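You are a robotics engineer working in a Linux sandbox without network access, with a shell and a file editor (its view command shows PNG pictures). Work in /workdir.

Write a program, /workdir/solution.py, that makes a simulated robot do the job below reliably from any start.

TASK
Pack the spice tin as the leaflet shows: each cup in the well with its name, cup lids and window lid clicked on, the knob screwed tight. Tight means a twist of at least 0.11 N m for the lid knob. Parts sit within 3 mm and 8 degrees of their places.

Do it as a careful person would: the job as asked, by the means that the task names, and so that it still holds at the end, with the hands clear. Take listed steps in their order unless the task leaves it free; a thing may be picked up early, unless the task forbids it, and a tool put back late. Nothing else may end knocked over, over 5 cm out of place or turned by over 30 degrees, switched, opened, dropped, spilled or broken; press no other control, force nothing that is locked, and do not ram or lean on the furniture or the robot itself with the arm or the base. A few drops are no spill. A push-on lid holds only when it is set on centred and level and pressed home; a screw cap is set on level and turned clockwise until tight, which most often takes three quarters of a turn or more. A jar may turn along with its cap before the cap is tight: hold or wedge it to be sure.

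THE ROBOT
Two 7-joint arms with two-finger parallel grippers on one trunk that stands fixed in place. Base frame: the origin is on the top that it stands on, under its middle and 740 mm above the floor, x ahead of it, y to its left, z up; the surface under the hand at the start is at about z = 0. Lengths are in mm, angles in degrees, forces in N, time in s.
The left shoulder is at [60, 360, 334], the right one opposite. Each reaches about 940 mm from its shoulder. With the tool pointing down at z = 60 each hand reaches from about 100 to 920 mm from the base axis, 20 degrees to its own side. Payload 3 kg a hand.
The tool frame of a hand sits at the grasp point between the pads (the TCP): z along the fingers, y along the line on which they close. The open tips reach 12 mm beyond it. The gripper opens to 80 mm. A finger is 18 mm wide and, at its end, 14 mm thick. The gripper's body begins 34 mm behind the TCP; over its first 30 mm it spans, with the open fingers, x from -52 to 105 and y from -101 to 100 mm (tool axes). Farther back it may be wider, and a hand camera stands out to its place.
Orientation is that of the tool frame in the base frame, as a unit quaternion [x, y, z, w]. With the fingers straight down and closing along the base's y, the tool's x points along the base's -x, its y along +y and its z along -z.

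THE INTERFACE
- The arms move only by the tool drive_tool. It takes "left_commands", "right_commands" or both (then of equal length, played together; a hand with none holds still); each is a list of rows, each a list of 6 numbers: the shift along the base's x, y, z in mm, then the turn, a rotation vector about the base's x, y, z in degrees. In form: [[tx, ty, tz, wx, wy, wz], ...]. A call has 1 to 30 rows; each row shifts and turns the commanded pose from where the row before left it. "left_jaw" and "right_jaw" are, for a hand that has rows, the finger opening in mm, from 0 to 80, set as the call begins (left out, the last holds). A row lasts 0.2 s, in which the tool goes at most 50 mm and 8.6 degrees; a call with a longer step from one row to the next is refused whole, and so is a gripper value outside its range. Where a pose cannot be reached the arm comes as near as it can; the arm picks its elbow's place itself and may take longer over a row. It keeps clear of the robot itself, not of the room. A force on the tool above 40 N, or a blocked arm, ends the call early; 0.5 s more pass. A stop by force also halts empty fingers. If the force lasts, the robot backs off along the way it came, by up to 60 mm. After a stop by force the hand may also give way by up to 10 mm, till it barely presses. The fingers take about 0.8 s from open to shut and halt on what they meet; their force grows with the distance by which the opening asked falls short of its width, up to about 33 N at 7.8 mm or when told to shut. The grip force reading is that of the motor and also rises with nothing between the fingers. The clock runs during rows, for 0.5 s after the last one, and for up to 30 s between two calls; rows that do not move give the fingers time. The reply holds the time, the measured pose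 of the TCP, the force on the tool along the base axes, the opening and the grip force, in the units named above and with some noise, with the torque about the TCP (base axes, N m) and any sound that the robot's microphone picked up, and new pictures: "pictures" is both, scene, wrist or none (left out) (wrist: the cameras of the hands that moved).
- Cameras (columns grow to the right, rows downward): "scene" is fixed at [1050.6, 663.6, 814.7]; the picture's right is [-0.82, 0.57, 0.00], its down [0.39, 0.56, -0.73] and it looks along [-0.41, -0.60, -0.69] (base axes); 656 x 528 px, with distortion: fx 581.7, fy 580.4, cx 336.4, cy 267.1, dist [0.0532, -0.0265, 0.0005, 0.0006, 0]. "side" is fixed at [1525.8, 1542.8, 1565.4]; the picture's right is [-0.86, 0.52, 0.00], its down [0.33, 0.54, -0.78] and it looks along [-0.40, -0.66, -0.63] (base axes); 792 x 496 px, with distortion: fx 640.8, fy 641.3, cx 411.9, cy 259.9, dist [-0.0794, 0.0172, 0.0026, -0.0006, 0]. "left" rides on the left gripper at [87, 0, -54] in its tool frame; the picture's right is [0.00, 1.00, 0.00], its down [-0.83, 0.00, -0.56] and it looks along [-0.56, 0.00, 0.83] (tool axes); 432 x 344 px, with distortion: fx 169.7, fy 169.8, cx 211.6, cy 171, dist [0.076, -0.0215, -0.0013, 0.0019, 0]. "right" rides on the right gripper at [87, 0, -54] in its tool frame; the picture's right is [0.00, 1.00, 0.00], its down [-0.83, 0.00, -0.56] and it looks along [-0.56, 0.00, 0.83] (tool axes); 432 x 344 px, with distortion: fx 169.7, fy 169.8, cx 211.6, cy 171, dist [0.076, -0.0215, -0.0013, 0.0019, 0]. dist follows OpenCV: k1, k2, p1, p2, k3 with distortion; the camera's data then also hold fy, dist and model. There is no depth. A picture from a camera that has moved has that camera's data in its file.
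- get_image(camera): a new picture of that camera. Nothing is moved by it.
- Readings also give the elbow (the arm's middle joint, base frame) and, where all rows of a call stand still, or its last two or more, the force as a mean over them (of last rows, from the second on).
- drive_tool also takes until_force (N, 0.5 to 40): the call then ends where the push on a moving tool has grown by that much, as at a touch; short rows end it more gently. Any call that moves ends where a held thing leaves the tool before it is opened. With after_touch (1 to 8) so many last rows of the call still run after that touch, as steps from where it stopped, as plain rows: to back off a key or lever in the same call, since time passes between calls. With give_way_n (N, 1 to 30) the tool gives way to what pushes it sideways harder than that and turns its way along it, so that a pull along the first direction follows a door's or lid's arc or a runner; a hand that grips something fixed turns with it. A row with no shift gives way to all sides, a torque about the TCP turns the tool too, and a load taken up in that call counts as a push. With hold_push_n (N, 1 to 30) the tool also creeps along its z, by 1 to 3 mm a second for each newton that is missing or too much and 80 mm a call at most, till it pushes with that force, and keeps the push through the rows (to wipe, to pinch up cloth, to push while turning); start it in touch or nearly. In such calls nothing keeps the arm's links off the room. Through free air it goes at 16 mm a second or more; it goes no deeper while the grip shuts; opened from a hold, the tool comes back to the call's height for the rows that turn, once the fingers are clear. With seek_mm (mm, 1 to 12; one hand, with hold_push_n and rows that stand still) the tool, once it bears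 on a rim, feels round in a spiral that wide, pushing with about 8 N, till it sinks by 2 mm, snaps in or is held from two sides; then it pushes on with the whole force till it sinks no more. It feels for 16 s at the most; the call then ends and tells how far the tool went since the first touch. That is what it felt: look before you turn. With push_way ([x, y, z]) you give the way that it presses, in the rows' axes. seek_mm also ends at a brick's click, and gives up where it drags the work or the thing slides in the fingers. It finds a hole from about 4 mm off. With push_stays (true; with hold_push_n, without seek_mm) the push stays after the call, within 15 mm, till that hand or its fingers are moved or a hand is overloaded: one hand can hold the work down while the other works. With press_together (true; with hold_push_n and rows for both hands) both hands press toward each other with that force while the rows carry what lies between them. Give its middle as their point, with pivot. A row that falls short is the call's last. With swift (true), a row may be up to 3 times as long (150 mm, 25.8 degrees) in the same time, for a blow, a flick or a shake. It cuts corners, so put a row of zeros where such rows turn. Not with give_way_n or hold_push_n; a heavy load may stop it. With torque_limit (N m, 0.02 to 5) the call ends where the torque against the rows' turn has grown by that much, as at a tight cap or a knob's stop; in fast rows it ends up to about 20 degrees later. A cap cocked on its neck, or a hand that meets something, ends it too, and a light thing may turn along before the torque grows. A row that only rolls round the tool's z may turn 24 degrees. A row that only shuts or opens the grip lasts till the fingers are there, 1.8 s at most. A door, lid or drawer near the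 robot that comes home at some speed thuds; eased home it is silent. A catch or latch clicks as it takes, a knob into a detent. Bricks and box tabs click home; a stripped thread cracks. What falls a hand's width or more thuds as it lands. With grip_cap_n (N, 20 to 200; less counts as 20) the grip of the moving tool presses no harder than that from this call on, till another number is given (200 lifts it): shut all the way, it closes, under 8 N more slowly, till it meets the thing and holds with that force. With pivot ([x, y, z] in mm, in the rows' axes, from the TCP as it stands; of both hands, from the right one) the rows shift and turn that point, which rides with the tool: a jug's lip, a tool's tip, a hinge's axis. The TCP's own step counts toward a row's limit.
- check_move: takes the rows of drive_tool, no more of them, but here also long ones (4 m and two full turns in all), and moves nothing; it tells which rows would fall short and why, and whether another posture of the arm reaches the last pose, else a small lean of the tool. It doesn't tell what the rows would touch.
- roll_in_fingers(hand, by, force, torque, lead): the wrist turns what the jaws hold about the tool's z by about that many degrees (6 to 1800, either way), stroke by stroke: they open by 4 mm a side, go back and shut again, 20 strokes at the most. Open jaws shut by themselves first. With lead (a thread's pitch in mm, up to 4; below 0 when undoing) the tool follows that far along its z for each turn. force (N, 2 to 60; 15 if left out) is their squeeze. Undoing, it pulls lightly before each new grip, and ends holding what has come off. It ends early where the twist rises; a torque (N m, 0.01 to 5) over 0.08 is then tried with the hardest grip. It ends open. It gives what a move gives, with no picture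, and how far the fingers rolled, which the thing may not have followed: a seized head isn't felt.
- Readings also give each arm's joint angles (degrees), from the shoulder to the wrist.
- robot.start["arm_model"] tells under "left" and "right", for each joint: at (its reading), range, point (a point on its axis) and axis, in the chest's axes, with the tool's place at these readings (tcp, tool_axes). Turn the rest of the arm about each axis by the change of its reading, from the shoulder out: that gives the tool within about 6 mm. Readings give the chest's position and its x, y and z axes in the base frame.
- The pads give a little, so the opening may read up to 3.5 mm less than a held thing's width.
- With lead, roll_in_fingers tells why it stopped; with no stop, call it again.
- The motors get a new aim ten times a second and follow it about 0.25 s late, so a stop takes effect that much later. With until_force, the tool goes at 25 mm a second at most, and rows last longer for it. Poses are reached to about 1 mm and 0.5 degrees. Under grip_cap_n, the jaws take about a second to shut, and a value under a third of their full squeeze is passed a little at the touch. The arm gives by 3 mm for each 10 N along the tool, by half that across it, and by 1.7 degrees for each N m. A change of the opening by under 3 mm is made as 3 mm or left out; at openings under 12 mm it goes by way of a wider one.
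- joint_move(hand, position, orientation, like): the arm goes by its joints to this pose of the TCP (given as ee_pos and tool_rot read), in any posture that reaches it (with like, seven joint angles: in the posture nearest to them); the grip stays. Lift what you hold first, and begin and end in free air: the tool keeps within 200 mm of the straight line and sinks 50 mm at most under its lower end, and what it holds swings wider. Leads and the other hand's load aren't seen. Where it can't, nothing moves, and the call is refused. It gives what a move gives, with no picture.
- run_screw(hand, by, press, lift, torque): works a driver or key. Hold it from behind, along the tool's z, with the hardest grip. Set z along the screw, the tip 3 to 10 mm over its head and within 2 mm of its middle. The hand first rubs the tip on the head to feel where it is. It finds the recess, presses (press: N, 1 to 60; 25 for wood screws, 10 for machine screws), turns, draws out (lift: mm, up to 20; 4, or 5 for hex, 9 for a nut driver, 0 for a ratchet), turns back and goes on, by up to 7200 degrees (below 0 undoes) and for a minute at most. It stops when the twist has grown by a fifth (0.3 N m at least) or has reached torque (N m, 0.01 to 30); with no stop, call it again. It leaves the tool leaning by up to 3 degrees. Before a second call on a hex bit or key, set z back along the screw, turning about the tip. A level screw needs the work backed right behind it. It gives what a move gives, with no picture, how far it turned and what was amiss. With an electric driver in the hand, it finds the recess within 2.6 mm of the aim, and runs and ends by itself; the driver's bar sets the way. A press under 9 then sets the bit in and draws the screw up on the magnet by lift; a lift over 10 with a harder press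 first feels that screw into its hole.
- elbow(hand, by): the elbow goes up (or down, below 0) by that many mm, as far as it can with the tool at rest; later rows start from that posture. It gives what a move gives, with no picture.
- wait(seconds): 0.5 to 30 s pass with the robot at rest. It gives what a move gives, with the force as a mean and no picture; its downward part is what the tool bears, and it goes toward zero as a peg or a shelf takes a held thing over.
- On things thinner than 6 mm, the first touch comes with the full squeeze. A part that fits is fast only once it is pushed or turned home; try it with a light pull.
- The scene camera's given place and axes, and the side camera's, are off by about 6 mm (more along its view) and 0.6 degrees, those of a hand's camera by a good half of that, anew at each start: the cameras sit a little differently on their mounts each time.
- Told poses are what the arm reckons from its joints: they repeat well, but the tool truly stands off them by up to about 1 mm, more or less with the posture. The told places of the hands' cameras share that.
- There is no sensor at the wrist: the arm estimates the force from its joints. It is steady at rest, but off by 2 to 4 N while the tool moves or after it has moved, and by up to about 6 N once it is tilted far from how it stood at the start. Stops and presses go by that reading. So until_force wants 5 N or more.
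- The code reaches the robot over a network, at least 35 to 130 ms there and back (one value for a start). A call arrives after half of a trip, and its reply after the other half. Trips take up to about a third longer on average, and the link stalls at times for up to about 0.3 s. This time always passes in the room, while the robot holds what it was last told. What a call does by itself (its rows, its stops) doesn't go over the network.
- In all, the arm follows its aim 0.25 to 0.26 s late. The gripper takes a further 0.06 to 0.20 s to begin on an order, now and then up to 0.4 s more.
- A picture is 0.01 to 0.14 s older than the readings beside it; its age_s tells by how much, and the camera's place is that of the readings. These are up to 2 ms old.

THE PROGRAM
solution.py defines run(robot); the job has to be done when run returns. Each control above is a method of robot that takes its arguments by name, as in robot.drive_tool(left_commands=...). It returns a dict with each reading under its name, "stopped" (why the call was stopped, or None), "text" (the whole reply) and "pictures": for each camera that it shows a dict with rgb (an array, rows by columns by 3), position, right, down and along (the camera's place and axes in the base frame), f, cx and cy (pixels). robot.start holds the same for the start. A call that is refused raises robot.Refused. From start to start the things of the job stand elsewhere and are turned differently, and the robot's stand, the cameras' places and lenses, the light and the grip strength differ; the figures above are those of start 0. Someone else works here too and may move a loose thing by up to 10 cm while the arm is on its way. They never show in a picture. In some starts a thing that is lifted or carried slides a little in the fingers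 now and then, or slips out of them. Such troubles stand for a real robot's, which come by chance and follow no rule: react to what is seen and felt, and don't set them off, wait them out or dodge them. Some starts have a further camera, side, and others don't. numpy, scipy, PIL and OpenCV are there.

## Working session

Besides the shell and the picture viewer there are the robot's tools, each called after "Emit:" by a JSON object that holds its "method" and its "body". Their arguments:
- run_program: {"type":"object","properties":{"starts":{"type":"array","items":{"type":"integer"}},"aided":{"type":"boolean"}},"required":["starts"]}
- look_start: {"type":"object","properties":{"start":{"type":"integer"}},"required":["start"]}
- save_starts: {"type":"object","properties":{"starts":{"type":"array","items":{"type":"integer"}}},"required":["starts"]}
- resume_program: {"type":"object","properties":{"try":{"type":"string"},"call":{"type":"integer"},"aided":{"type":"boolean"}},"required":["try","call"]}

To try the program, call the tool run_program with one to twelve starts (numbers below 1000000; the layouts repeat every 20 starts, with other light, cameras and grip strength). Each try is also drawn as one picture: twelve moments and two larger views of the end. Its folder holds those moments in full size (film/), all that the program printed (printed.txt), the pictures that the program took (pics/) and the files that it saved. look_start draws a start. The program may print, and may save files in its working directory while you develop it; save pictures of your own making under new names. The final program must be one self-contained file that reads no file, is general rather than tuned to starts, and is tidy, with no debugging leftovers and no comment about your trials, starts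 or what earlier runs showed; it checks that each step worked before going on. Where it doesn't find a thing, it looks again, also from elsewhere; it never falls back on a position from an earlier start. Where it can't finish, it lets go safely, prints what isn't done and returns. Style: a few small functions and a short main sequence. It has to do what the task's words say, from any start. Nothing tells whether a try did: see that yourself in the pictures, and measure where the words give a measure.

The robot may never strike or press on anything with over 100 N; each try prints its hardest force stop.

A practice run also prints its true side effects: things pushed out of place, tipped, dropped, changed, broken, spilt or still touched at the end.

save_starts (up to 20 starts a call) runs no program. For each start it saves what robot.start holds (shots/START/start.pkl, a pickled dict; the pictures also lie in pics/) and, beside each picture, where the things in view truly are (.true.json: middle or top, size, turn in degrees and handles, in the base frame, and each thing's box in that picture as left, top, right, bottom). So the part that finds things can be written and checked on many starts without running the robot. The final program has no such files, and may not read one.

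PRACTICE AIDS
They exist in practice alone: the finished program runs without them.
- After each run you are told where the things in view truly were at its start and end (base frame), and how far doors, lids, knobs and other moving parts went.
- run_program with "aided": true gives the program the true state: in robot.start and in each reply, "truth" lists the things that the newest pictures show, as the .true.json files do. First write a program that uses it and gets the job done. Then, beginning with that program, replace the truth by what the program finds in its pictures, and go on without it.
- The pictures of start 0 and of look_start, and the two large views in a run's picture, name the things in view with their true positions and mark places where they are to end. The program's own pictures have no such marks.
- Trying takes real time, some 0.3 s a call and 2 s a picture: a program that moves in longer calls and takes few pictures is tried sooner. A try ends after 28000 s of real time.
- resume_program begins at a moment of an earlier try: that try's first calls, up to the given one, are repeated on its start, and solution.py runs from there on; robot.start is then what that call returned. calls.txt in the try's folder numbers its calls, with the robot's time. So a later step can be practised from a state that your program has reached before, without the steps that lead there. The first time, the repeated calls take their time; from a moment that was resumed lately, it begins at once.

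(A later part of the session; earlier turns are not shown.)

```bash
cd /workdir && ls -la . src dev && wc -l src/*.py && cat build.sh && cat src/a_vision.py
```

```text
.:
total 104
drwxr-xr-x 10 agent agent  4096 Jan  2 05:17 .
drwxr-xr-x 22 root  root   4096 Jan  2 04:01 ..
drwxr-xr-x  2 agent agent  4096 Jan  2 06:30 __pycache__
-rwxr-xr-x  1 agent agent   252 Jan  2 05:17 build.sh
drwxr-xr-x  2 agent agent  4096 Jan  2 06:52 dev
drwxr-xr-x  2 agent agent  4096 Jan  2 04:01 pics
drwxr-xr-x 33 agent agent  4096 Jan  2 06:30 runs
drwxr-xr-x 22 agent agent  4096 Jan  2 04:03 shots
-rw-r--r--  1 agent agent 60882 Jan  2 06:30 solution.py
drwxr-xr-x  2 agent agent  4096 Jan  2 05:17 src
drwxr-xr-x  3 agent agent  4096 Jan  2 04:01 start0
drwxr-xr-x  2 agent agent  4096 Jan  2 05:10 v

dev:
total 48
drwxr-xr-x  2 agent agent 4096 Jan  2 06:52 .
drwxr-xr-x 10 agent agent 4096 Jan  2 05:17 ..
-rw-r--r--  1 agent agent 1808 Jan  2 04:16 ba0.py
-rw-r--r--  1 agent agent 1317 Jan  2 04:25 ba1.py
-rw-r--r--  1 agent agent 2428 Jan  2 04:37 base.py
-rw-r--r--  1 agent agent 1781 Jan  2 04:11 cam.py
-rw-r--r--  1 agent agent 2220 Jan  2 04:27 geo.py
-rw-r--r--  1 agent agent 1418 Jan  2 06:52 hold.py
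-rw-r--r--  1 agent agent 1169 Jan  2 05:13 lib.py
-rw-r--r--  1 agent agent  857 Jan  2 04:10 mont.py
-rw-r--r--  1 agent agent  827 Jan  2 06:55 t.py
-rw-r--r--  1 agent agent 2486 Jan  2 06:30 wrap.py

src:
total 84
drwxr-xr-x  2 agent agent  4096 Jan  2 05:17 .
drwxr-xr-x 10 agent agent  4096 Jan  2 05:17 ..
-rw-r--r--  1 agent agent 16158 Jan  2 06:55 a_vision.py
-rw-r--r--  1 agent agent  4675 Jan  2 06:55 b_tin.py
-rw-r--r--  1 agent agent  9171 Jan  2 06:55 c_parts.py
-rw-r--r--  1 agent agent  5921 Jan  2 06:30 d_arm.py
-rw-r--r--  1 agent agent  9466 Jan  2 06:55 e_bench.py
-rw-r--r--  1 agent agent 16731 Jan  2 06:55 f_steps.py
  347 src/a_vision.py
   94 src/b_tin.py
  178 src/c_parts.py
  124 src/d_arm.py
  178 src/e_bench.py
  365 src/f_steps.py
 1286 total
#!/bin/sh
# dev build: ./build.sh ; final build: ./build.sh final
cd /workdir
if [ "$1" = final ]; then cat src/*.py | grep -v '#DBG' > solution.py; else cat src/*.py dev/wrap.py > solution.py; fi
python3 -m py_compile solution.py && wc -l solution.py
"""Packs the spice tin: cups, cup lids, inner lid, scoops, window lid, knob.

Lengths are in mm, angles in degrees, forces in N. A pose is a 4 x 4 matrix in the base frame; a part's
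origin is the middle of its underside.
"""
from dataclasses import dataclass
from functools import cached_property

import cv2
import numpy as np
from scipy.optimize import least_squares
from scipy.spatial.transform import Rotation


class Trouble(Exception):
    """A step did not work."""


class Astray(Trouble):
    """A part has left the fingers and is not known to sit where it should."""

    def __init__(self, arm, thing):
        super().__init__(f"the {thing.kind.name} has gone astray")
        self.arm, self.thing = arm, thing


# ---------------------------------------------------------------- geometry

def pose(position, yaw=0.0):
    matrix = np.eye(4)
    matrix[:3, :3] = Rotation.from_euler("z", yaw, degrees=True).as_matrix()
    matrix[:len(position), 3] = position
    return matrix


def nudged(matrix, change):
    """The pose shifted by change[:3] and turned about its origin by change[3:], in base axes."""
    result = matrix.copy()
    result[:3, 3] += change[:3]
    if len(change) > 3:
        result[:3, :3] = Rotation.from_rotvec(change[3:6], degrees=True).as_matrix() @ matrix[:3, :3]
    return result


def raised(matrix, z):
    return nudged(matrix, [0, 0, z - matrix[2, 3]])


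def carry(matrix, points):
    return points @ matrix[:3, :3].T + matrix[:3, 3]


def heading(vector):
    return np.degrees(np.arctan2(vector[1], vector[0]))


def yaw_of(matrix):
    return heading(matrix[:, 0])


def tilt_of(matrix):
    return np.degrees(np.arccos(min(1.0, abs(matrix[2, 2]))))


def along(yaw):
    return np.array([np.cos(np.radians(yaw)), np.sin(np.radians(yaw))])


def wrap(angle, period=360):
    return (angle + period / 2) % period - period / 2


def apart(a, b):
    """The level distance between two poses."""
    return np.linalg.norm(a[:2, 3] - b[:2, 3])


# ---------------------------------------------------------------- outlines
# An outline has one row a point: x, y, z, the level normal that leads off the material, from which side
# it is seen (a top edge from behind, a foot from in front, a mark from any), and how it looks (any edge,
# a thin bright line, or the border of wood).

TOP, MARK, FOOT = -1, 0, 1
EDGE, BRIGHT, WOOD = 0, 1, 2


def circle(radius, z, sort=TOP, look=EDGE, middle=(0, 0)):
    """A round edge; a negative radius is the edge of a hole."""
    count = int(np.clip(3 * abs(radius), 36, 200))
    out = along(np.arange(count) * 360 / count).T
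    return np.c_[out * abs(radius) + middle, np.full(count, z), out * np.sign(radius),
                 np.tile([sort, look], (count, 1))]


def line(start, end, z, sort=TOP, look=EDGE, spacing=1.5):
    """A straight edge with the material on its left."""
    way = np.subtract(end, start, dtype=float)
    count = max(3, int(np.linalg.norm(way) / spacing))
    points = start + way * ((np.arange(count) + 0.5) / count)[:, None]
    normal = np.array([way[1], -way[0]]) / np.linalg.norm(way)
    return np.c_[points, np.tile([z, *normal, sort, look], (count, 1))]


def mirrored(outline, axis):
    twin = outline.copy()
    twin[:, [axis, axis + 3]] *= -1
    return np.vstack([outline, twin])


def moved(outline, where):
    return np.c_[carry(where, outline[:, :3]), outline[:, 3:5] @ where[:2, :2].T, outline[:, 5:]]


def drum(where, radius, height):
    """Points round an upright cylinder at a pose."""
    return carry(where, np.vstack([circle(radius, 0), circle(radius, height)])[:, :3])


# ---------------------------------------------------------------- pictures

class View:
    """A picture of a hand's camera, with the camera's place corrected by the error of its mount."""

    def __init__(self, picture, tool, opening, mount):
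        self.picture, self.tool = picture, tool
        self.lens = np.array([picture["f"], picture["fy"]])
        self.middle = np.array([picture["cx"], picture["cy"]])
        self.remount(mount)
        self.rgb = picture["rgb"].astype(np.float32)
        smooth = cv2.GaussianBlur(self.rgb, (0, 0), 0.7)
        self.slopes = [cv2.Sobel(smooth, -1, 1 - axis, axis, scale=1 / 8) for axis in (0, 1)]
        self.grey, self.yellow = smooth.mean(2), -tint(cv2.GaussianBlur(self.rgb, (0, 0), 1.2))[..., 1]
        self.grain = 1.5 * np.percentile(np.linalg.norm(self.slopes[0], axis=2), 40) + 0.3
        self.free = np.zeros(self.rgb.shape[:2], np.uint8)
        self.free[3:-40, 3:-3] = 1
        for side in (-1, 1):
            for depth, thick, half in (((13.5, -10), 15.5, 10.5), ((-8, -30), 32, 13)):
                corners = [(x, side * (opening / 2 + y), z) for x in (-half, half) for y in (-1, thick) for z in depth]
                self.hide(carry(tool, np.array(corners)))

    def remount(self, mount):
        told = Rotation.from_matrix(np.array([self.picture[axis] for axis in ("right", "down", "along")]).T)
        self.eye = self.picture["position"] + told.apply(mount[:3])
        self.axes = (told * Rotation.from_rotvec(mount[3:], degrees=True)).as_matrix()
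        return self

    def hide(self, points):
        """Leaves out the part of the picture that the body around these points covers."""
        points = points[(points - self.eye) @ self.axes[:, 2] > 15]
        if len(points):
            cv2.fillConvexPoly(self.free, cv2.convexHull(self.project(points).round().astype(np.int32)), 0)

    def project(self, points):
        seen = (points - self.eye) @ self.axes
        x, y = (seen[..., axis] / np.maximum(seen[..., 2], 1.0) for axis in (0, 1))
        k1, k2, p1, p2, k3 = self.picture["dist"]
        r2 = np.minimum(x * x + y * y, 3.2)
        gain = 1 + r2 * (k1 + r2 * (k2 + r2 * k3))
        bent = [x * gain + 2 * p1 * x * y + p2 * (r2 + 2 * x * x), y * gain + p1 * (r2 + 2 * y * y) + 2 * p2 * x * y]
        return np.clip(np.stack(bent, -1) * self.lens + self.middle, -9000, 9000)

    def shows(self, points):
        return sample(self.free, self.project(points)) > 0

    def colours(self, points):
        return sample(self.rgb, self.project(points))

    def crossing(self, points, z):
        """Where the lines of sight to the points pass the height z."""
        share = (z - points[..., 2:]) / (self.eye[2] - points[..., 2:])
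        return (points + share * (self.eye - points))[..., :2]

    def ground(self, z, step):
        """A level grid at height z over the part of the table that the picture shows well."""
        height = self.eye[2] - z
        middle = self.eye[:2] + 0.7 * height * self.axes[:2, 2]
        ticks = np.arange(-1.3 * height - 20, 1.3 * height + 20, step)
        x, y = np.meshgrid(middle[0] + ticks, middle[1] + ticks)
        return np.dstack([x, y, np.full_like(x, z)])

    @cached_property
    def table_distance(self):
        """For each pixel, how far it lies outside the bluish table top and the things amid it."""
        colour = tint(cv2.GaussianBlur(self.rgb, (0, 0), 2))
        blueness = colour[..., 1] - 0.5 * colour[..., 0]
        table = (blueness > np.percentile(blueness[self.free > 0], 75) - 0.14) & (self.free > 0)
        table = cv2.morphologyEx(table.astype(np.uint8), cv2.MORPH_OPEN, np.ones((5, 5)))
        borders = cv2.findContours(table, cv2.RETR_EXTERNAL, cv2.CHAIN_APPROX_SIMPLE)[0]
        table = cv2.drawContours(0 * table, [border for border in borders if cv2.contourArea(border) > 2000], -1, 1, -1)
        table = cv2.morphologyEx(table, cv2.MORPH_CLOSE, np.ones((15, 15)))
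        return cv2.distanceTransform(1 - table, cv2.DIST_L2, 3)

    def off_table(self, points):
        """Zero where the table is seen behind a point, so that nothing tall stands there; else up to 60."""
        return np.where(self.shows(points), np.minimum(sample(self.table_distance, self.project(points)), 60), 60)

    @cached_property
    def grain_of_edges(self):
        """For each pixel, the way that the edges near it run, as the cosine and sine of twice their angle."""
        du, dv = self.slopes
        weight = self.free / ((du * du + dv * dv).sum(2) + (3 * self.grain) ** 2)
        return cv2.GaussianBlur(np.dstack([(dv * dv - du * du).sum(2), -2 * (du * dv).sum(2)]) * weight[..., None], (0, 0), 1.2)

    def edginess(self, outline, places, axes):
        """For many poses at once, a rough measure of how well an outline runs along the picture's edges."""
        def turned(vectors):
            return (axes @ vectors.T).transpose(0, 2, 1).astype(np.float32)

        points, normals = turned(outline[:, :3]) + places[:, None], turned(outline[:, 3:6] * [1, 1, 0])
        pixels = self.project(points)
        run = self.project(points + turned(np.cross([0, 0, 1], outline[:, 3:6]))) - pixels
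        angle = 2 * np.arctan2(run[..., 1], run[..., 0])
        seen = ((self.eye - points) * normals).sum(-1) * outline[:, 5] >= 0
        way = np.vstack([sample(self.grain_of_edges, part) for part in np.array_split(pixels, 4)])
        return ((way[..., 0] * np.cos(angle) + way[..., 1] * np.sin(angle)) * seen).sum(1) / seen.sum(1)

    def slant(self, point):
        return np.linalg.norm(point[:2] - self.eye[:2]) / (self.eye[2] - point[2])


def sample(image, pixels):
    grid = np.atleast_2d(pixels).astype(np.float32)
    grid = grid.reshape(-1, grid.shape[-2], 2)
    return cv2.remap(image, grid, None, cv2.INTER_LINEAR).reshape(pixels.shape[:-1] + image.shape[2:])


def find_rings(view, radii, z, least=0.4, step=1.5):
    """The places, each with its score, where the picture shows concentric level circles of these radii."""
    grid = view.ground(z, step)
    shown = cv2.erode(view.shows(grid).astype(np.float32), np.ones((3, 3)))
    pixels = view.project(grid)
    pixels_x, pixels_y = np.gradient(pixels, axis=1), np.gradient(pixels, axis=0)
    du, dv = (sample(slope, pixels) for slope in view.slopes)
    gx, gy = (du * way[..., :1] + dv * way[..., 1:] for way in (pixels_x, pixels_y))
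    sharp = (du * du + dv * dv).sum(2)
    weight = shown * sharp / (sharp + (2 * view.grain) ** 2) / ((gx * gx + gy * gy).sum(2) + 1e-6)
    ticks = np.arange(-int(max(radii) / step) - 3, int(max(radii) / step) + 4) * step
    x, y = np.meshgrid(ticks, ticks)
    band = sum(np.exp(-((np.hypot(x, y) - radius) / step) ** 2) / radius for radius in radii)
    band, angle = band / band.sum(), 2 * np.arctan2(y, x)

    def swept(field, kernel):
        return cv2.filter2D(field.astype(np.float32), -1, kernel.astype(np.float32), borderType=cv2.BORDER_CONSTANT)

    score = swept((gx * gx - gy * gy).sum(2) * weight, band * np.cos(angle))
    score += swept(2 * (gx * gy).sum(2) * weight, band * np.sin(angle))
    score /= np.maximum(swept(shown, band), 0.8 if max(radii) < 50 else 0.45)
    peaks = (score > least) & (score == cv2.dilate(score, np.ones((17, 17))))
    return sorted(zip(score[peaks], map(tuple, grid[peaks][:, :2])), reverse=True)


def find_edges(view, points, normals, looks, reach):
    """For each outline point: the edge or line nearest to it in the picture, its direction, and if there is one."""
    pixels = view.project(points)
    run, out = (view.project(points + way) - pixels for way in (np.cross([0, 0, 0.2], normals), normals))
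    across = np.c_[run[:, 1], -run[:, 0]] / (np.linalg.norm(run, axis=1)[:, None] + 1e-9)
    across *= np.where((out * across).sum(1) < 0, -1, 1)[:, None]
    spread = np.maximum(reach * (out * across).sum(1), 0.8)
    ticks = np.linspace(-2.5, 2.5, 41)
    probes = pixels[:, None] + across[:, None] * (spread[:, None] * ticks)[..., None]

    def profile(image, shift=0.0):
        return sample(image, probes + shift * across[:, None])

    (du, dv), nu, nv = map(profile, view.slopes), across[:, None, :1], across[:, None, 1:]
    step = np.sqrt(np.maximum(((du * nu + dv * nv) ** 2 - (du * nv - dv * nu) ** 2).sum(2), 0))
    inner, middle, outer = (profile(view.grey, shift) for shift in (-2.5, 0, 2.5))
    ridge = (middle - (inner + outer) / 2) * (middle > np.maximum(inner, outer))
    strength = cv2.GaussianBlur(np.where(looks[:, None] == BRIGHT, ridge, step), (7, 1), 1.2)
    inner, outer = (profile(view.yellow, shift) for shift in (-3, 3))
    likely = (strength > 1.7 * view.grain) & ((looks[:, None] != WOOD) | (inner > np.maximum(outer + 0.08, 0.2)))
    likely &= (strength >= np.roll(strength, 1, 1)) & (strength > np.roll(strength, -1, 1))
    merit = (likely * np.sqrt(strength) * np.exp(-ticks ** 2 / 2))[:, 1:-1]
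    rows, best = np.arange(len(points)), merit.argmax(1) + 1
    before, peak, after = (strength[rows, best + offset] for offset in (-1, 0, 1))
    fine = np.clip((before - after) / (2 * (before - 2 * peak + after) - 1e-9), -0.5, 0.5)
    return pixels + across * (spread * (ticks[best] + fine / 8))[:, None], across, merit.max(1) > 0


def in_sight(view, outline, where):
    """The points of an outline at a pose that this view shows as clean edges."""
    points, normals = carry(where, outline[:, :3]), outline[:, 3:5] @ where[:3, :2].T
    toward = view.eye - points
    facing = (toward * normals).sum(1) / np.abs(toward @ where[:3, 2])
    keep = view.shows(points) & (facing * outline[:, 5] > -0.04)
    return outline[keep], points[keep], normals[keep]


def adjust(scene, spreads, reaches):
    """Finds the changes for which the outlines of scene(changes) lie on the edges of their pictures.

    scene gives a list of (view, outline, pose); spreads say how large each change may well be.
    Returns the changes and the share of the outlines' points that met an edge.
    """
    spreads, change, quality = np.array(spreads, float), np.zeros(len(spreads)), 0.0
    for reach in reaches:
        marks, count = [], 0
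        for view, outline, where in scene(change):
            least = len(outline) / 4
            outline, points, normals = in_sight(view, outline, where)
            count += max(len(points), least)
            pixels, across, found = find_edges(view, points, normals, outline[:, 6], reach) if len(points) else [points] * 3
            marks.append([values[found] for values in (outline[:, :3], pixels, across)] if len(points) else None)
        if sum(len(mark[0]) for mark in marks if mark) < 12:
            return change, 0.0

        def misses(scaled):
            return np.concatenate([((view.project(carry(where, mark[0])) - mark[1]) * mark[2]).sum(1)
                                   for (view, _, where), mark in zip(scene(scaled * spreads), marks) if mark])

        def robust(scaled):
            miss, soft = misses(scaled), max(0.35, 0.5 * reach)
            return np.r_[np.sign(miss) * soft * np.sqrt(np.log1p((miss / soft) ** 2)), 0.7 * scaled]

        scaled = least_squares(robust, change / spreads, method="lm", xtol=1e-4, ftol=1e-4).x
        change, quality = scaled * spreads, (np.abs(misses(scaled)) < 0.8).sum() / count
    return change, quality


def fit(views, outline, guess, spreads=(5, 5, 0, 0, 0, 0), reaches=(2, 1.2, 0.8, 0.8)):
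    """The pose near guess at which the outline lies on the pictures' edges, and how well it does.

    spreads say how far it may well be shifted along its own axes and turned about them.
    """
    loose = np.nonzero(spreads)[0]

    def changed(change):
        full = np.zeros(6)
        full[loose] = change
        return guess @ nudged(np.eye(4), full)

    change, quality = adjust(lambda change: [(view, outline, changed(change)) for view in views],
                             np.take(spreads, loose), reaches)
    return changed(change), quality


def best_fit(views, outlines, guesses, *how):
    """The best fit of any of the outlines from any of the guesses; a later one must be clearly better."""
    fits = [fit(views, outline, guess, *how) for guess in guesses for outline in outlines]
    most = max(quality for _, quality in fits)
    return next(result for result in fits if result[1] > most - 0.04)


def tint(rgb):
    """Red and blue against green, and a fifth of the brightness, as logarithms."""
    logs = np.log(rgb + 4.0) - np.log(132)
    return np.stack([logs[..., 0] - logs[..., 1], logs[..., 2] - logs[..., 1], logs.mean(-1) / 5], -1)
```

```bash
cd /workdir && cat src/b_tin.py src/c_parts.py
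```

```text
# ---------------------------------------------------------------- the tin

SPICES = {"turmeric": (0.29, -1.10, -0.08), "chilli": (0.87, -0.18, -0.18), "mint": (-0.21, -0.52, -0.14),
          "cumin": (0.30, -0.36, -0.14), "salt": (0.02, -0.03, 0.04), "mustard": (0.07, -0.05, -0.24),
          "rock salt": (0.33, -0.05, -0.08)}
WELLS = dict(zip(SPICES, [np.zeros(2)] + [66 * along(60 * place) for place in range(6)]))
TIN_RADIUS, TIN_RIM, TIN_LEDGE, TIN_FLOOR, WELL_TOP = 107.0, 82.0, 58.0, 4.0, 12.0
TIN_OUTLINE = circle(105.2, TIN_RIM, MARK, BRIGHT)


def well_pose(tin, name, z=TIN_FLOOR):
    return tin @ pose([*WELLS[name], z])


def seen_inside(view, tin, outline):
    """The part of an outline in the tin that its wall does not hide."""
    passing = view.crossing(carry(tin, outline[:, :3]), TIN_RIM)
    return outline[np.linalg.norm(passing - tin[:2, 3], axis=1) < TIN_RADIUS - 4]


def label_outline(view, tin, filled=()):
    """The edges of the labels, but for what the wells' rings and the cups hide."""
    labels = np.vstack([circle(24.8, TIN_FLOOR, MARK, EDGE, middle) for middle in WELLS.values()])
    points = carry(tin, labels[:, :3])

    def off_wells(z, names):
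        return np.array([np.linalg.norm(view.crossing(points, z) - well_pose(tin, name)[:2, 3], axis=1)
                         for name in names]).reshape(-1, len(points)).min(0, initial=99)

    clear = (off_wells(WELL_TOP + 1, SPICES) < 26.5) & (off_wells(20, filled) > 28) & (off_wells(40, filled) > 28)
    return seen_inside(view, tin, labels[clear])


def find_open_tin(view, filled=(), step=2.0):
    """The pose at which the colours of the labels, or of the cups on them, are seen best, or None."""
    grid, margin = view.ground(TIN_FLOOR, step), 34
    ticks = np.arange(-13, 14) * step
    disc = (np.hypot(*np.meshgrid(ticks, ticks)) < 24).astype(np.float32)
    likeness = {}
    for name, colour in SPICES.items():
        points = grid + [0, 0, 30 * (name in filled)]
        miss = np.linalg.norm(tint(view.colours(points)) - colour, axis=-1)
        alike = (np.exp(-(miss / 0.25) ** 2) * view.shows(points)).astype(np.float32)
        likeness[name] = np.pad(cv2.filter2D(alike, -1, disc / disc.sum()), margin)
    size, best = len(grid), (1.8, None)
    for yaw in range(0, 360, 3):
        match = 0
        for name in SPICES:
            column, row = np.round(well_pose(pose([0, 0], yaw), name)[:2, 3] / step).astype(int) + margin
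            match = match + likeness[name][row:row + size, column:column + size]
        if match.max() > best[0]:
            best = match.max(), pose(grid.reshape(-1, 3)[match.argmax(), :2], yaw)
    return best[1]


def sight_labels(view):
    """The pose of the empty tin as a camera with an unknown error sees it, or None."""
    tin = find_open_tin(view)
    if tin is None:
        return None
    ray = (view.eye - tin[:3, 3]) / view.eye[2]
    guesses = [nudged(tin, ray * rise) for rise in (0, -4.5, 4.5, -9, 9)]
    tin, quality = best_fit([view], [label_outline(view, tin)], guesses, (5, 5, 4, 0, 0, 4), (2, 1.5, 1, 1))
    return tin if quality > 0.7 else None


def calibrate(views):
    """The error of a camera's mount and the tin's pose, from views of the empty tin from several sides."""
    middles = np.array([[*middle, TIN_FLOOR] for middle in WELLS.values()])
    sightings = [(view, tin, view.project(carry(tin, middles)))
                 for view in views if (tin := sight_labels(view)) is not None]
    if len(sightings) < 3:
        raise Trouble("the tin's labels were not seen from enough sides")
    first = pose(sightings[0][1][:2, 3], yaw_of(sightings[0][1]))
    spreads = np.array([4, 4, 4, 0.4, 0.4, 0.4, 20, 20, 5])

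    def tin_at(values):
        return nudged(first, [values[6], values[7], 0, 0, 0, values[8]])

    def misses(values):
        return np.concatenate([(view.remount(values[:6]).project(carry(tin_at(values), middles)) - pixels).ravel()
                               for view, _, pixels in sightings] + [values / spreads])

    rough = least_squares(misses, np.zeros(9), loss="soft_l1").x
    labels = [label_outline(view.remount(rough[:6]), tin_at(rough)) for view, _, _ in sightings]
    change, quality = adjust(lambda change: [(view.remount((rough + change)[:6]), outline, tin_at(rough + change))
                                             for (view, _, _), outline in zip(sightings, labels)],
                             spreads, (1.5, 1, 0.8, 0.8))
    if quality < 0.6:
        raise Trouble("the views of the tin do not agree")
    trace('calibrated', (rough + change)[:6], quality, len(sightings))  #DBG
    return (rough + change)[:6], tin_at(rough + change)


# ---------------------------------------------------------------- the loose parts

@dataclass(eq=False)
class Kind:
    name: str
    outlines: list  # the ways it may look; the last one is how it looks between the fingers
    rings: tuple    # the radii of the circles that it is found by, and their height
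    body: list      # the upright cylinders that it fills: place along its x, radius, height
    grip: tuple     # where the TCP takes it, in its own axes
    width: float    # what the hand reads when it holds it
    opening: float  # the opening with which the hand comes
    hover: float    # the height of the TCP from which it and its place are looked at
    round: bool = True

    @property
    def radius(self):
        return max(abs(x) + radius for x, radius, _ in self.body)

    @property
    def height(self):
        return max(height for _, _, height in self.body)


CRADLE_OFFSET, INNER_PLATE, CUP_LID_SEAT, WINDOW_SEAT = 48.0, 4.0, 30.3, 72.0
KNOB_START, KNOB_TRAVEL, KNOB_PITCH, KNOB_TWIST = 30.7, 3.9, 1.0, 0.2
BODY_OVER_RIM = 49.5

CUP_RIMS = [np.vstack([circle(25, 35.7, TOP, BRIGHT), circle(25, 33, FOOT, BRIGHT)]),
            np.vstack([circle(-24.2, 35.6, MARK), circle(25.7, 35), circle(25.9, 30.3, FOOT)])]
CRADLE = mirrored(mirrored(np.vstack([
    line((42.8, 0), (42.8, 13), 8.9), line((42, 13.45), (16, 13.45), 8.9),
    line((16, 10.6), (39, 10.6), 8.9), line((39.9, 10), (39.9, 0), 8.9)]), 0), 1)
CRADLES = mirrored(moved(CRADLE, pose([0, CRADLE_OFFSET])), 1)
SCOOP_OUTLINE = mirrored(np.vstack([
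    line((36.9, 0), (36.9, 4), 12.3, TOP, WOOD, 0.4), line((37.6, 0), (37.6, 4), 1.2, FOOT, WOOD, 0.4),
    line((34, 5.7), (-3, 5.7), 10.6, TOP, WOOD), line((34, 5.9), (-3, 5.9), 2, FOOT, WOOD),
    line((-10, 8.8), (-33, 8.8), 9.5, TOP, WOOD), line((-12, 8.9), (-30, 8.9), 2.4, FOOT, WOOD),
    line((-37.9, 3.5), (-37.9, 0), 2.7, MARK, WOOD, 0.4),
    line((-33, 6.9), (-16, 6.9), 12.8), line((-11.3, 4), (-11.3, 0), 13, FOOT, EDGE, 0.8)]), 1)

CUP = Kind("cup", [np.vstack([rim, circle(26.2, 4, FOOT)]) for rim in CUP_RIMS],
           ((25.8, 23.8), 34), [(0, 26, 36)], (0, 0, 40.5), 51, 68, 135)
CUP_LID = Kind("cup lid", [np.vstack([circle(26.2, 9, MARK), circle(-20.3, 9, MARK), circle(6.4, 19.3)])],
               ((26.2, 20.3), 9), [(0, 26, 9), (0, 7, 20)], (0, 0, 23), 12.5, 30, 135)
INNER_LID = Kind("inner lid", [np.vstack([circle(102.8, 4.2), circle(-95.9, 4.2, MARK), CRADLES])],
                 ((102.8, 95.9), 4), [(0, 103, 9), (0, 9, 19)], (0, 0, 18.5), 16.8, 36, 145, round=False)
SCOOP = Kind("scoop", [SCOOP_OUTLINE], None,
             [(x, 10, 13) for x in (-29, -15, 0, 15, 29)], (4.5, 0, 14.5), 10.9, 30, 125, round=False)
WINDOW_LID = Kind("window lid", [np.vstack([circle(107.7, 14.7), circle(-84.7, 14.7, MARK)])],
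                  ((107.7, 84.7), 14.7), [(0, 108, 15), (0, 10, 40)], (0, 0, 29), 19.1, 40, 155)
KNOB = Kind("knob", [np.vstack([circle(14.6, 21.7), circle(14.6, 13.7, FOOT)])],
            ((14.6,), 20), [(0, 15, 24)], (0, 0, 22), 28.4, 48, 155)
KINDS = CUP, CUP_LID, INNER_LID, SCOOP, WINDOW_LID, KNOB


@dataclass(eq=False)
class Thing:
    kind: Kind
    name: str
    pose: np.ndarray
    score: float


def cradles_yaw(view, lid):
    """The inner lid's pose, turned to where its red cradles are seen."""
    walls = np.c_[CRADLES[:, :2] - 1.5 * CRADLES[:, 3:5], CRADLES[:, 2]]
    points = np.array([carry(lid @ pose([0, 0], yaw), walls) for yaw in range(180)])
    redness = np.clip(tint(view.colours(points))[..., 0], 0, 0.6) * view.shows(points)
    return lid @ pose([0, 0], redness.mean(1).argmax())


def find_scoops(view, z=0):
    """The poses of slim wooden things of a scoop's length; x leads from the bowl to the handle."""
    grid = view.ground(z + 8, 1.0)
    colour = tint(view.colours(grid))
    wood = (colour[..., 0] - colour[..., 1] > 0.38) & (colour[..., 1] < -0.15) & view.shows(grid)
    count, blobs, stats, _ = cv2.connectedComponentsWithStats(wood.astype(np.uint8))
    for blob in range(1, count):
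        if 600 < stats[blob, cv2.CC_STAT_AREA] < 2400:
            points = grid[blobs == blob][:, :2]
            way = np.linalg.svd(points - points.mean(0), full_matrices=False)[2]
            length, width = ((points - points.mean(0)) @ way.T).T
            if 66 < np.ptp(length) < 92 and np.ptp(width) < 34:
                middle = (length.min() + length.max()) / 2
                ends = [width[(np.abs(length - middle - side * 20) < 10)].std() for side in (-1, 1)]
                yield pose([*(points.mean(0) + middle * way[0]), z], heading(way[0] * np.sign(ends[0] - ends[1])))


def candidates(view, kind):
    """Rough poses on the table, each with a score, at which a thing of this kind may stand."""
    if kind is SCOOP:
        return [(0.9, guess) for guess in find_scoops(view)]
    found = [(score, pose(middle)) for score, middle in find_rings(view, *kind.rings, least=0.5)[:12]]
    return [(score, cradles_yaw(view, guess)) for score, guess in found] if kind is INNER_LID else found


def colour_of(view, where, radius, z):
    return np.median(tint(view.colours(drum(where @ pose([0, 0, z]), radius, 0))), 0)


def spice_of(view, cup):
    colour = colour_of(view, cup, 9, 33)
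    return min(SPICES, key=lambda name: np.linalg.norm(colour - SPICES[name]))


def is_dark(view, knob):
    return colour_of(view, knob, 8, 22)[2] < colour_of(view, knob, 32, 0)[2] - 0.07


def distinct(things):
    """Of things that overlap, the one seen best."""
    kept = []
    for thing in sorted(things, key=lambda thing: -thing.score - 0.2 * (thing.kind is not KNOB)):
        reaches = [10 if item.kind is SCOOP else 0.8 * item.kind.radius for item in [thing] + kept]
        if all(apart(thing.pose, other.pose) > reaches[0] + reach for other, reach in zip(kept, reaches[1:])):
            kept.append(thing)
    return kept


def locate(view, kind, guess, outlines=None):
    """The level pose near guess at which the picture shows a part, and how well it does."""
    guesses = [guess @ pose([shift, 0]) for shift in ((0, -4, 4) if kind is SCOOP else (0,))]
    return best_fit([view], outlines or kind.outlines, guesses, (4, 4, 0, 0, 0, 4 * (not kind.round)))


def locate_freely(views, kind, guesses, outlines=None):
    """The pose near the guesses, at any height and tilt, at which several pictures show a part."""
    return best_fit(views, outlines or kind.outlines, guesses, (4, 4, 4, 6, 6, 4 * (not kind.round)))


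def search(views, kind, near, others, count=60000):
    """Looks for a part that has fallen near a place and may lie aslant; others are not it."""
    random = np.random.default_rng(0)
    outline = kind.outlines[-1][::len(kind.outlines[-1]) // 40]

    def best_of(places, turns, keep):
        distance = np.linalg.norm(places[:, None] - np.reshape([other[:3, 3] for other in others], (-1, 3)), axis=-1)
        upright = turns.as_matrix()[:, 2, 2]
        lowest = places[:, 2] - (kind is not SCOOP) * 0.8 * kind.radius * np.sqrt(np.maximum(1 - upright ** 2, 0))
        possible = (distance.min(1, initial=99) > 14) & (lowest > -3) & (upright > 0.7)
        places, turns = places[possible], turns[possible]
        order = np.argsort(-sum(view.edginess(outline, places, turns.as_matrix()) for view in views))[:keep]
        return places[order], turns[order]

    def drawn():
        places = np.c_[random.normal(near, 35, (count, 2)), random.uniform(-2, 95, count)]
        tipping = np.c_[random.normal(0, 1, (count, 2)) * random.choice([2, 8, 18], (count, 1)), np.zeros(count)]
        spin = Rotation.from_euler("z", random.uniform(0, 360, count), degrees=True)
        return places, Rotation.from_rotvec(tipping, degrees=True) * spin

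    found = []
    for _ in range(8):
        places, turns = best_of(*drawn(), 150)
        for spread in (4, 3, 2, 1.5, 1, 0.7):
            picks = np.arange(40 * len(places)) % len(places)
            shakes = random.normal(0, spread, (len(picks), 6)) * (np.arange(len(picks)) >= len(places))[:, None]
            twists = Rotation.from_rotvec(shakes[:, 3:] / kind.radius)
            places, turns = best_of(places[picks] + shakes[:, :3], twists * turns[picks], 100)
        found.append(nudged(pose(places[0]), [0, 0, 0, *turns[0].as_rotvec(degrees=True)]))
    return locate_freely(views, kind, found)


def find_things(view, known=()):
    """The loose parts that stand on the table in a picture; the known ones are tried at their places, too."""
    things = []
    for kind in KINDS:
        for score, guess in candidates(view, kind) + [(0.7, thing.pose) for thing in known if thing.kind is kind]:
            slant = view.slant(guess[:3, 3])
            on_table = (view.off_table(drum(guess, kind.radius + 8, 0)) == 0).mean() > 0.25
            if slant > 1.15 or not on_table or kind is KNOB and not is_dark(view, guess):
                continue
            where, quality = locate(view, kind, guess)
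            if quality > 0.5 and score + quality > 1.25:
                name = spice_of(view, where) if kind is CUP else kind.name
                things.append(Thing(kind, name, where, (score + quality) / 2 - 0.1 * slant))
    return distinct(things)
```

```bash
cd /workdir && cat src/d_arm.py src/e_bench.py
```

```text
# ---------------------------------------------------------------- the arms

TRAVEL, LOW_CARRY, REACH, WRIST_RANGE = 135.0, 45.0, (272.0, 788.0), (-105.0, 195.0)
STILL = [0.0] * 6


def hand_pose(position, yaw, lean=0.0):
    """The fingers point down and the camera is on the side away from yaw; a lean lifts the camera."""
    matrix = pose(position, yaw)
    matrix[:3, :3] = matrix[:3, :3] @ Rotation.from_euler("y", 180 + lean, degrees=True).as_matrix()
    return matrix


def hand_yaw(tool):
    return heading(tool[:, 1]) - 90


def hand_points(opening):
    """Points on the fingers, the gripper's body and the camera, in the tool's axes."""
    fingers = [(x, side * (opening / 2 + y), z) for x in (-9, 9) for side in (-1, 1)
               for y, z in ((0, 12.5), (14, 12.5), (14, 2), (20, -8), (26, -20))]
    body = [(side * x, y, z) for y in np.linspace(-101, 101, 13) for side in (-1, 1) for x, z in ((21, -34), (31, -52))]
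    fittings = [(x, y, z) for y in (-22, 0, 22)
                for x, z in ((-52, -45), (-52, -70), (40, -62), (60, -62), (77, -53), (95, -49), (112, -62))]
    return np.array(fingers + body + fittings)


class Arm:
    def __init__(self, robot, name):
        self.robot, self.name, self.side = robot, name, 1 if name == "left" else -1
        self.shoulder = np.array([60.0, 360.0 * self.side])
        self.mount, self.sounds = np.zeros(6), ""
        self.held, self.grip = None, None
        self.read(robot.start)

    def read(self, reply):
        self.tool = pose(reply[self.name + "_ee_pos"])
        self.tool[:3, :3] = Rotation.from_quat(reply[self.name + "_tool_rot"]).as_matrix()
        self.opening, self.push = reply[self.name + "_opening"], reply[self.name + "_contact_force"][2]
        self.stopped = reply.get("stopped") or ""
        self.sounds += str(reply.get("heard") or "")

    def look(self):
        picture = self.robot.get_image(camera=self.name)["pictures"][self.name]
        return View(picture, self.tool, self.opening, self.mount)

    def bearing(self, tool):
        return heading(tool[:2, 3] - self.shoulder)

    def wrist(self, tool):
        """The hand's turn against the line from the shoulder, counted as the last joint runs."""
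        return wrap(self.side * (self.bearing(tool) - hand_yaw(tool)) - 45) + 45

    def upright(self, position, wrist):
        return hand_pose(position, self.bearing(pose(position)) - self.side * wrist)

    def reaches(self, tool):
        wrist_point = tool[:2, 3] - 210 * tool[:2, 2]
        return (REACH[0] < np.linalg.norm(wrist_point - self.shoulder) < REACH[1]
                and WRIST_RANGE[0] < self.wrist(tool) < WRIST_RANGE[1])

    def rows(self, start, goal, step):
        """Rows from one pose to another that turn the way round which the wrist allows."""
        turn = self.bearing(goal) - self.bearing(start) - self.side * (self.wrist(goal) - self.wrist(start))
        first, last = (Rotation.from_matrix(end[:3, :3]) for end in (start, goal))
        tipping = (Rotation.from_euler("z", -turn, degrees=True) * last * first.inv()).as_rotvec(degrees=True)
        shift = goal[:3, 3] - start[:3, 3]
        count = int(max(np.linalg.norm(shift) / step, np.hypot(turn, np.linalg.norm(tipping)) / 8)) + 1
        shares = np.linspace(0, 1, count + 1)
        turns = (Rotation.from_euler("z", turn * shares, degrees=True)
                 * Rotation.from_rotvec(np.outer(shares, tipping), degrees=True))
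        return np.c_[np.tile(shift / count, (count, 1)), (turns[1:] * turns[:-1].inv()).as_rotvec(degrees=True)].tolist()

    def drive(self, rows, jaw=None, **options):
        """Plays the rows till they end or are stopped; notices when the hand has lost its load."""
        if jaw is not None:
            options[self.name + "_jaw"] = float(jaw)
        for start in range(0, len(rows), 30):
            self.read(self.robot.drive_tool(**{self.name + "_commands": rows[start:start + 30]}, **options))
            if self.held and ("left the tool" in self.stopped or self.opening < self.held.kind.width / 2):
                thing, self.held = self.held, None
                thing.pose = self.tool @ self.grip
                trace('SLIP', thing.name, self.tool[:3, 3], self.sounds[-12:])  #DBG
                raise Astray(self, thing)
            if self.stopped:
                break

    def go(self, *goals, step=None, within=3.0, rest=0, jaw=None):
        """Moves through free air by these poses, and makes up for what is missing at the last."""
        step = step or (22 if self.held else 40)
        for _ in range(4):
            path = [self.tool, *goals]
            self.drive(sum((self.rows(*leg, step) for leg in zip(path, path[1:])), []) + [STILL] * rest, jaw)
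            if self.stopped:
                raise Trouble(f"the {self.name} arm was stopped: {self.stopped}")
            goals, miss = goals[-1:], np.linalg.norm(self.tool[:3, 3] - goals[-1][:3, 3])
            if miss < within:
                return
        if miss > 3:
            raise Trouble(f"the {self.name} arm does not get to its place")

    def rise(self, z):
        if self.tool[2, 3] < z - 3:
            self.go(raised(self.tool, z), step=12 if self.held else 20, within=15)

    def low_level(self):
        """The tool's height at which the held thing just passes over what lies on the table."""
        return LOW_CARRY + self.tool[2, 3] - (self.tool @ self.grip)[2, 3]

    def feel_down(self, z, step=2.0):
        """Lowers the tool to a height, or till it touches; returns how far above that height it is."""
        self.drive(self.rows(self.tool, raised(self.tool, z), step), until_force=7.0)
        return self.tool[2, 3] - z

    def ease(self):
        if self.push > 3:
            self.drive([[0, 0, (self.push - 1) / 2.8, 0, 0, 0]])

    def let_go(self, opening):
        self.ease()
        self.held = None
        self.drive([STILL] * 3, jaw=opening)


# ---------------------------------------------------------------- what stands where

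class Bench:
    """The two arms and what they have seen: the tin, what is packed in it, and the loose things."""

    def __init__(self, robot):
        self.arms = self.left, self.right = Arm(robot, "left"), Arm(robot, "right")
        self.tin, self.packed, self.middle = None, {}, 0.0
        self.things, self.overviews = [], []

    def filled(self):
        return [name for name in SPICES if name in self.packed]

    def park(self, arm):
        home = hand_pose([470, arm.side * max(360, arm.side * self.middle + 380), 330], 0)
        if np.abs(arm.tool - home).max() > 10:
            self.travel(arm, home)

    def use(self, arm):
        self.park(self.right if arm is self.left else self.left)
        return arm

    def travel(self, arm, goal, **options):
        """Goes above the things to a pose, and turns the hand only well away from the table's borders."""
        path = [arm.tool, goal]
        if apart(*path) > 60 or abs(arm.wrist(goal) - arm.wrist(arm.tool)) > 25:
            inner = np.clip([end[:2, 3] for end in path], [460, self.middle - 420], [900, self.middle + 420])
            path[1:1] = [nudged(end, [*(point - end[:2, 3]), 0]) for end, point in zip(path, inner)]
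        way = np.vstack([np.linspace(start[:2, 3], end[:2, 3], 20) for start, end in zip(path, path[1:])])
        low = arm.held and self.beside_tin(way, arm.held.kind.radius + 15).all()
        level = arm.low_level() if low else TRAVEL + 15 * ("window lid" in self.packed)
        arm.rise(level)
        arm.go(*[raised(end, max(end[2, 3], level)) for end in path[1:]], **options)

    def beside_tin(self, points, margin):
        return np.linalg.norm(points - self.tin[:2, 3], axis=-1) > TIN_RADIUS + margin

    def bring(self, arm, goal):
        """Carries the held thing toward a pose over the tin, low and over bare table as far as it can."""
        size = arm.held.kind.radius
        spots = np.array([(x, self.middle + y) for x in range(480, 721, 20) for y in range(-400, 401, 20)])
        low, high = (np.linspace(np.tile(end[:2, 3], (len(spots), 1)), spots, 30) for end in (arm.tool, goal))
        cost = np.where(self.beside_tin(low, size + 20).all(0), 0, np.inf)
        for way, weight in ((low, 1), (high, 2)):
            risky = ~self.beside_tin(way, size)
            for thing in self.things:
                risky |= np.linalg.norm(way - thing.pose[:2, 3], axis=-1) < thing.kind.radius + size
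            cost += np.linalg.norm(way[-1] - way[0], axis=1) * (weight + 6 * risky.mean(0))
        stop = arm.upright([*spots[cost.argmin()], 0], arm.wrist(goal))
        if size < 50 and cost.min() < np.inf and arm.reaches(stop):
            self.travel(arm, stop, within=10)

    def look_from(self, arm, tool, **options):
        self.travel(arm, tool, rest=2, **options)
        return arm.look()

    def notice(self, view):
        """Brings the list of loose things up to date with a picture; returns those that it shows."""
        view.hide(drum(self.tin, TIN_RADIUS + 2, TIN_RIM + 3))
        found = [thing for thing in find_things(view, self.things) if apart(thing.pose, self.tin) > TIN_RADIUS]

        def gone(thing):
            plain = view.shows(drum(thing.pose, min(thing.kind.radius, 60), thing.kind.height)).all()
            return plain and view.slant(thing.pose[:3, 3]) < 0.75 or any(
                apart(thing.pose, other.pose) < 25 and other.score > thing.score - 0.15 for other in found)

        self.things = distinct([thing for thing in self.things if not gone(thing)] + found)
        return [thing for thing in found if thing in self.things]

    def survey(self, arm, outward=False):
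        """Looks over the table on this arm's side of the tin, ahead or toward the table's end."""
        self.use(arm)
        if outward:
            stations = [(x, y, 230, -85, 0) for x, y in ((620, 170), (620, 340), (620, 480), (400, 480), (400, 300))]
        else:
            stations = [(620, y, 215, 0, 0) for y in (100, 290, 480)] + [(440, y, 225, 0, 20) for y in (480, 270)]
        for x, y, z, wrist, lean in stations:
            position = [x, self.middle + arm.side * y, z]
            view = self.look_from(arm, arm.upright(position, wrist) if outward else hand_pose(position, 0, lean), jaw=80)
            self.overviews.append(view)
            self.notice(view)
        trace('survey', [(t.name, t.pose[:2, 3].round(), round(float(t.score), 2)) for t in self.things])  #DBG

    def recall(self, name):
        """The loose thing of this name that is next to take; looks over the table again if none is known."""
        for arm, outward in [(arm, outward) for outward in (False, True) for arm in self.arms[::-1]] + [(None, None)]:
            known = [thing for thing in self.things if thing.name == name]
            if known:
                best = max(thing.score for thing in known)
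                return min((thing for thing in known if thing.score > best - 0.12),
                           key=lambda thing: apart(thing.pose, self.tin))
            if arm:
                self.survey(arm, outward)
        raise Trouble(f"no {name} is to be seen on the table")

    def off_table(self, points):
        return np.min([view.off_table(points) for view in self.overviews], axis=0)

    def clearance(self, tool, opening, taken):
        """How far the hand at this pose stays from the tin and from the loose things but one."""
        points = carry(tool, hand_points(opening))
        drums = [(self.tin, TIN_RADIUS + 1, TIN_RIM + 5 * ("window lid" in self.packed))]
        for thing in self.things:
            if thing is not taken and apart(thing.pose, tool) < 250:
                drums += [(thing.pose @ pose([x, 0]), radius, thing.pose[2, 3] + top) for x, radius, top in thing.kind.body]
        return min(np.maximum(np.linalg.norm(points[:, :2] - where[:2, 3], axis=1) - radius, points[:, 2] - top).min()
                   for where, radius, top in drums)

    def intrusion(self, tool):
        """How far the hand at this pose stands out toward the leaflet or beyond the table's ends."""
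        points = carry(tool, hand_points(60))
        points = points[(points[:, 0] < 420) | (np.abs(points[:, 1] - self.middle) > 480)]
        points[:, 0] = np.minimum(points[:, 0], 560)
        return self.off_table(points).max() if len(points) else 0.0

    def tin_outline(self, view, tin):
        """The edges that the tin shows from above, with what is packed in it so far."""
        if "window lid" in self.packed:
            return moved(WINDOW_LID.outlines[0], self.packed["window lid"])
        if "inner lid" in self.packed:
            inside = [moved(INNER_LID.outlines[0], self.packed["inner lid"])]
        else:
            inside = [moved(CUP_LID.outlines[0], self.packed[name + " lid"]) if name + " lid" in self.packed
                      else moved(CUP_RIMS[0], self.packed[name]) for name in self.filled()]
            inside.append(label_outline(view, tin, self.filled()))
        return np.vstack([TIN_OUTLINE, seen_inside(view, tin, np.vstack(inside))])

    def tin_guesses(self, view):
        yield self.tin
        if "inner lid" not in self.packed and (guess := find_open_tin(view, self.filled())) is not None:
            yield guess
        rings = ((107.7, 84.7), WINDOW_SEAT + 14.7) if "window lid" in self.packed else ((105.2,), TIN_RIM)
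        for _, middle in find_rings(view, *rings, least=0.3)[:2]:
            for turn in sorted(range(-28, 29, 4), key=abs):
                yield pose(middle, yaw_of(self.tin) + turn)

    def track(self, view):
        """Finds the tin in a picture, where it was or elsewhere; tells whether it did."""
        spreads = (5, 5, 0, 0, 0, 3 * ("window lid" not in self.packed))
        best = (None, 0.0)
        for guess in self.tin_guesses(view):
            best = max(best, fit([view], self.tin_outline(view, guess), guess, spreads), key=lambda result: result[1])
            if best[1] > 0.55:
                break
        trace('  track', None if best[0] is None else (best[0][:2, 3], round(yaw_of(best[0]), 1)), round(best[1], 2))  #DBG
        if best[1] > 0.45:
            self.tin = best[0]
        return best[1] > 0.45


def find_tin(bench, arm):
    """Looks for the empty tin, first in the middle of the table and then beside it."""
    for x, y in ((540, -40), (640, -40), (540, 200), (540, -200), (440, 0)):
        tin = find_open_tin(bench.look_from(arm, hand_pose([x, y, 290], 0, 10), jaw=80))
        if tin is not None:
            return tin
    raise Trouble("the tin is not to be seen")


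def true_up(bench, arm):
    """Learns the error of this arm's camera mount from the labels in the empty tin."""
    for attempt in range(3):
        if bench.tin is None or attempt:
            bench.tin = find_tin(bench, bench.use(arm))
            bench.middle = bench.middle or bench.tin[1, 3]
        bench.use(arm)
        views = []
        for wrist, z in ((-90, 135), (-25, 190), (45, 108), (115, 190), (180, 108)):
            tool = arm.upright([*bench.tin[:2, 3], z], wrist)
            views.append(bench.look_from(arm, nudged(tool, [*(35 * along(hand_yaw(tool))), 0]), jaw=80))
        try:
            arm.mount, bench.tin = calibrate(views)
            return
        except Trouble:
            continue
    raise Trouble(f"the {arm.name} camera could not be trued up on the tin's labels")
```

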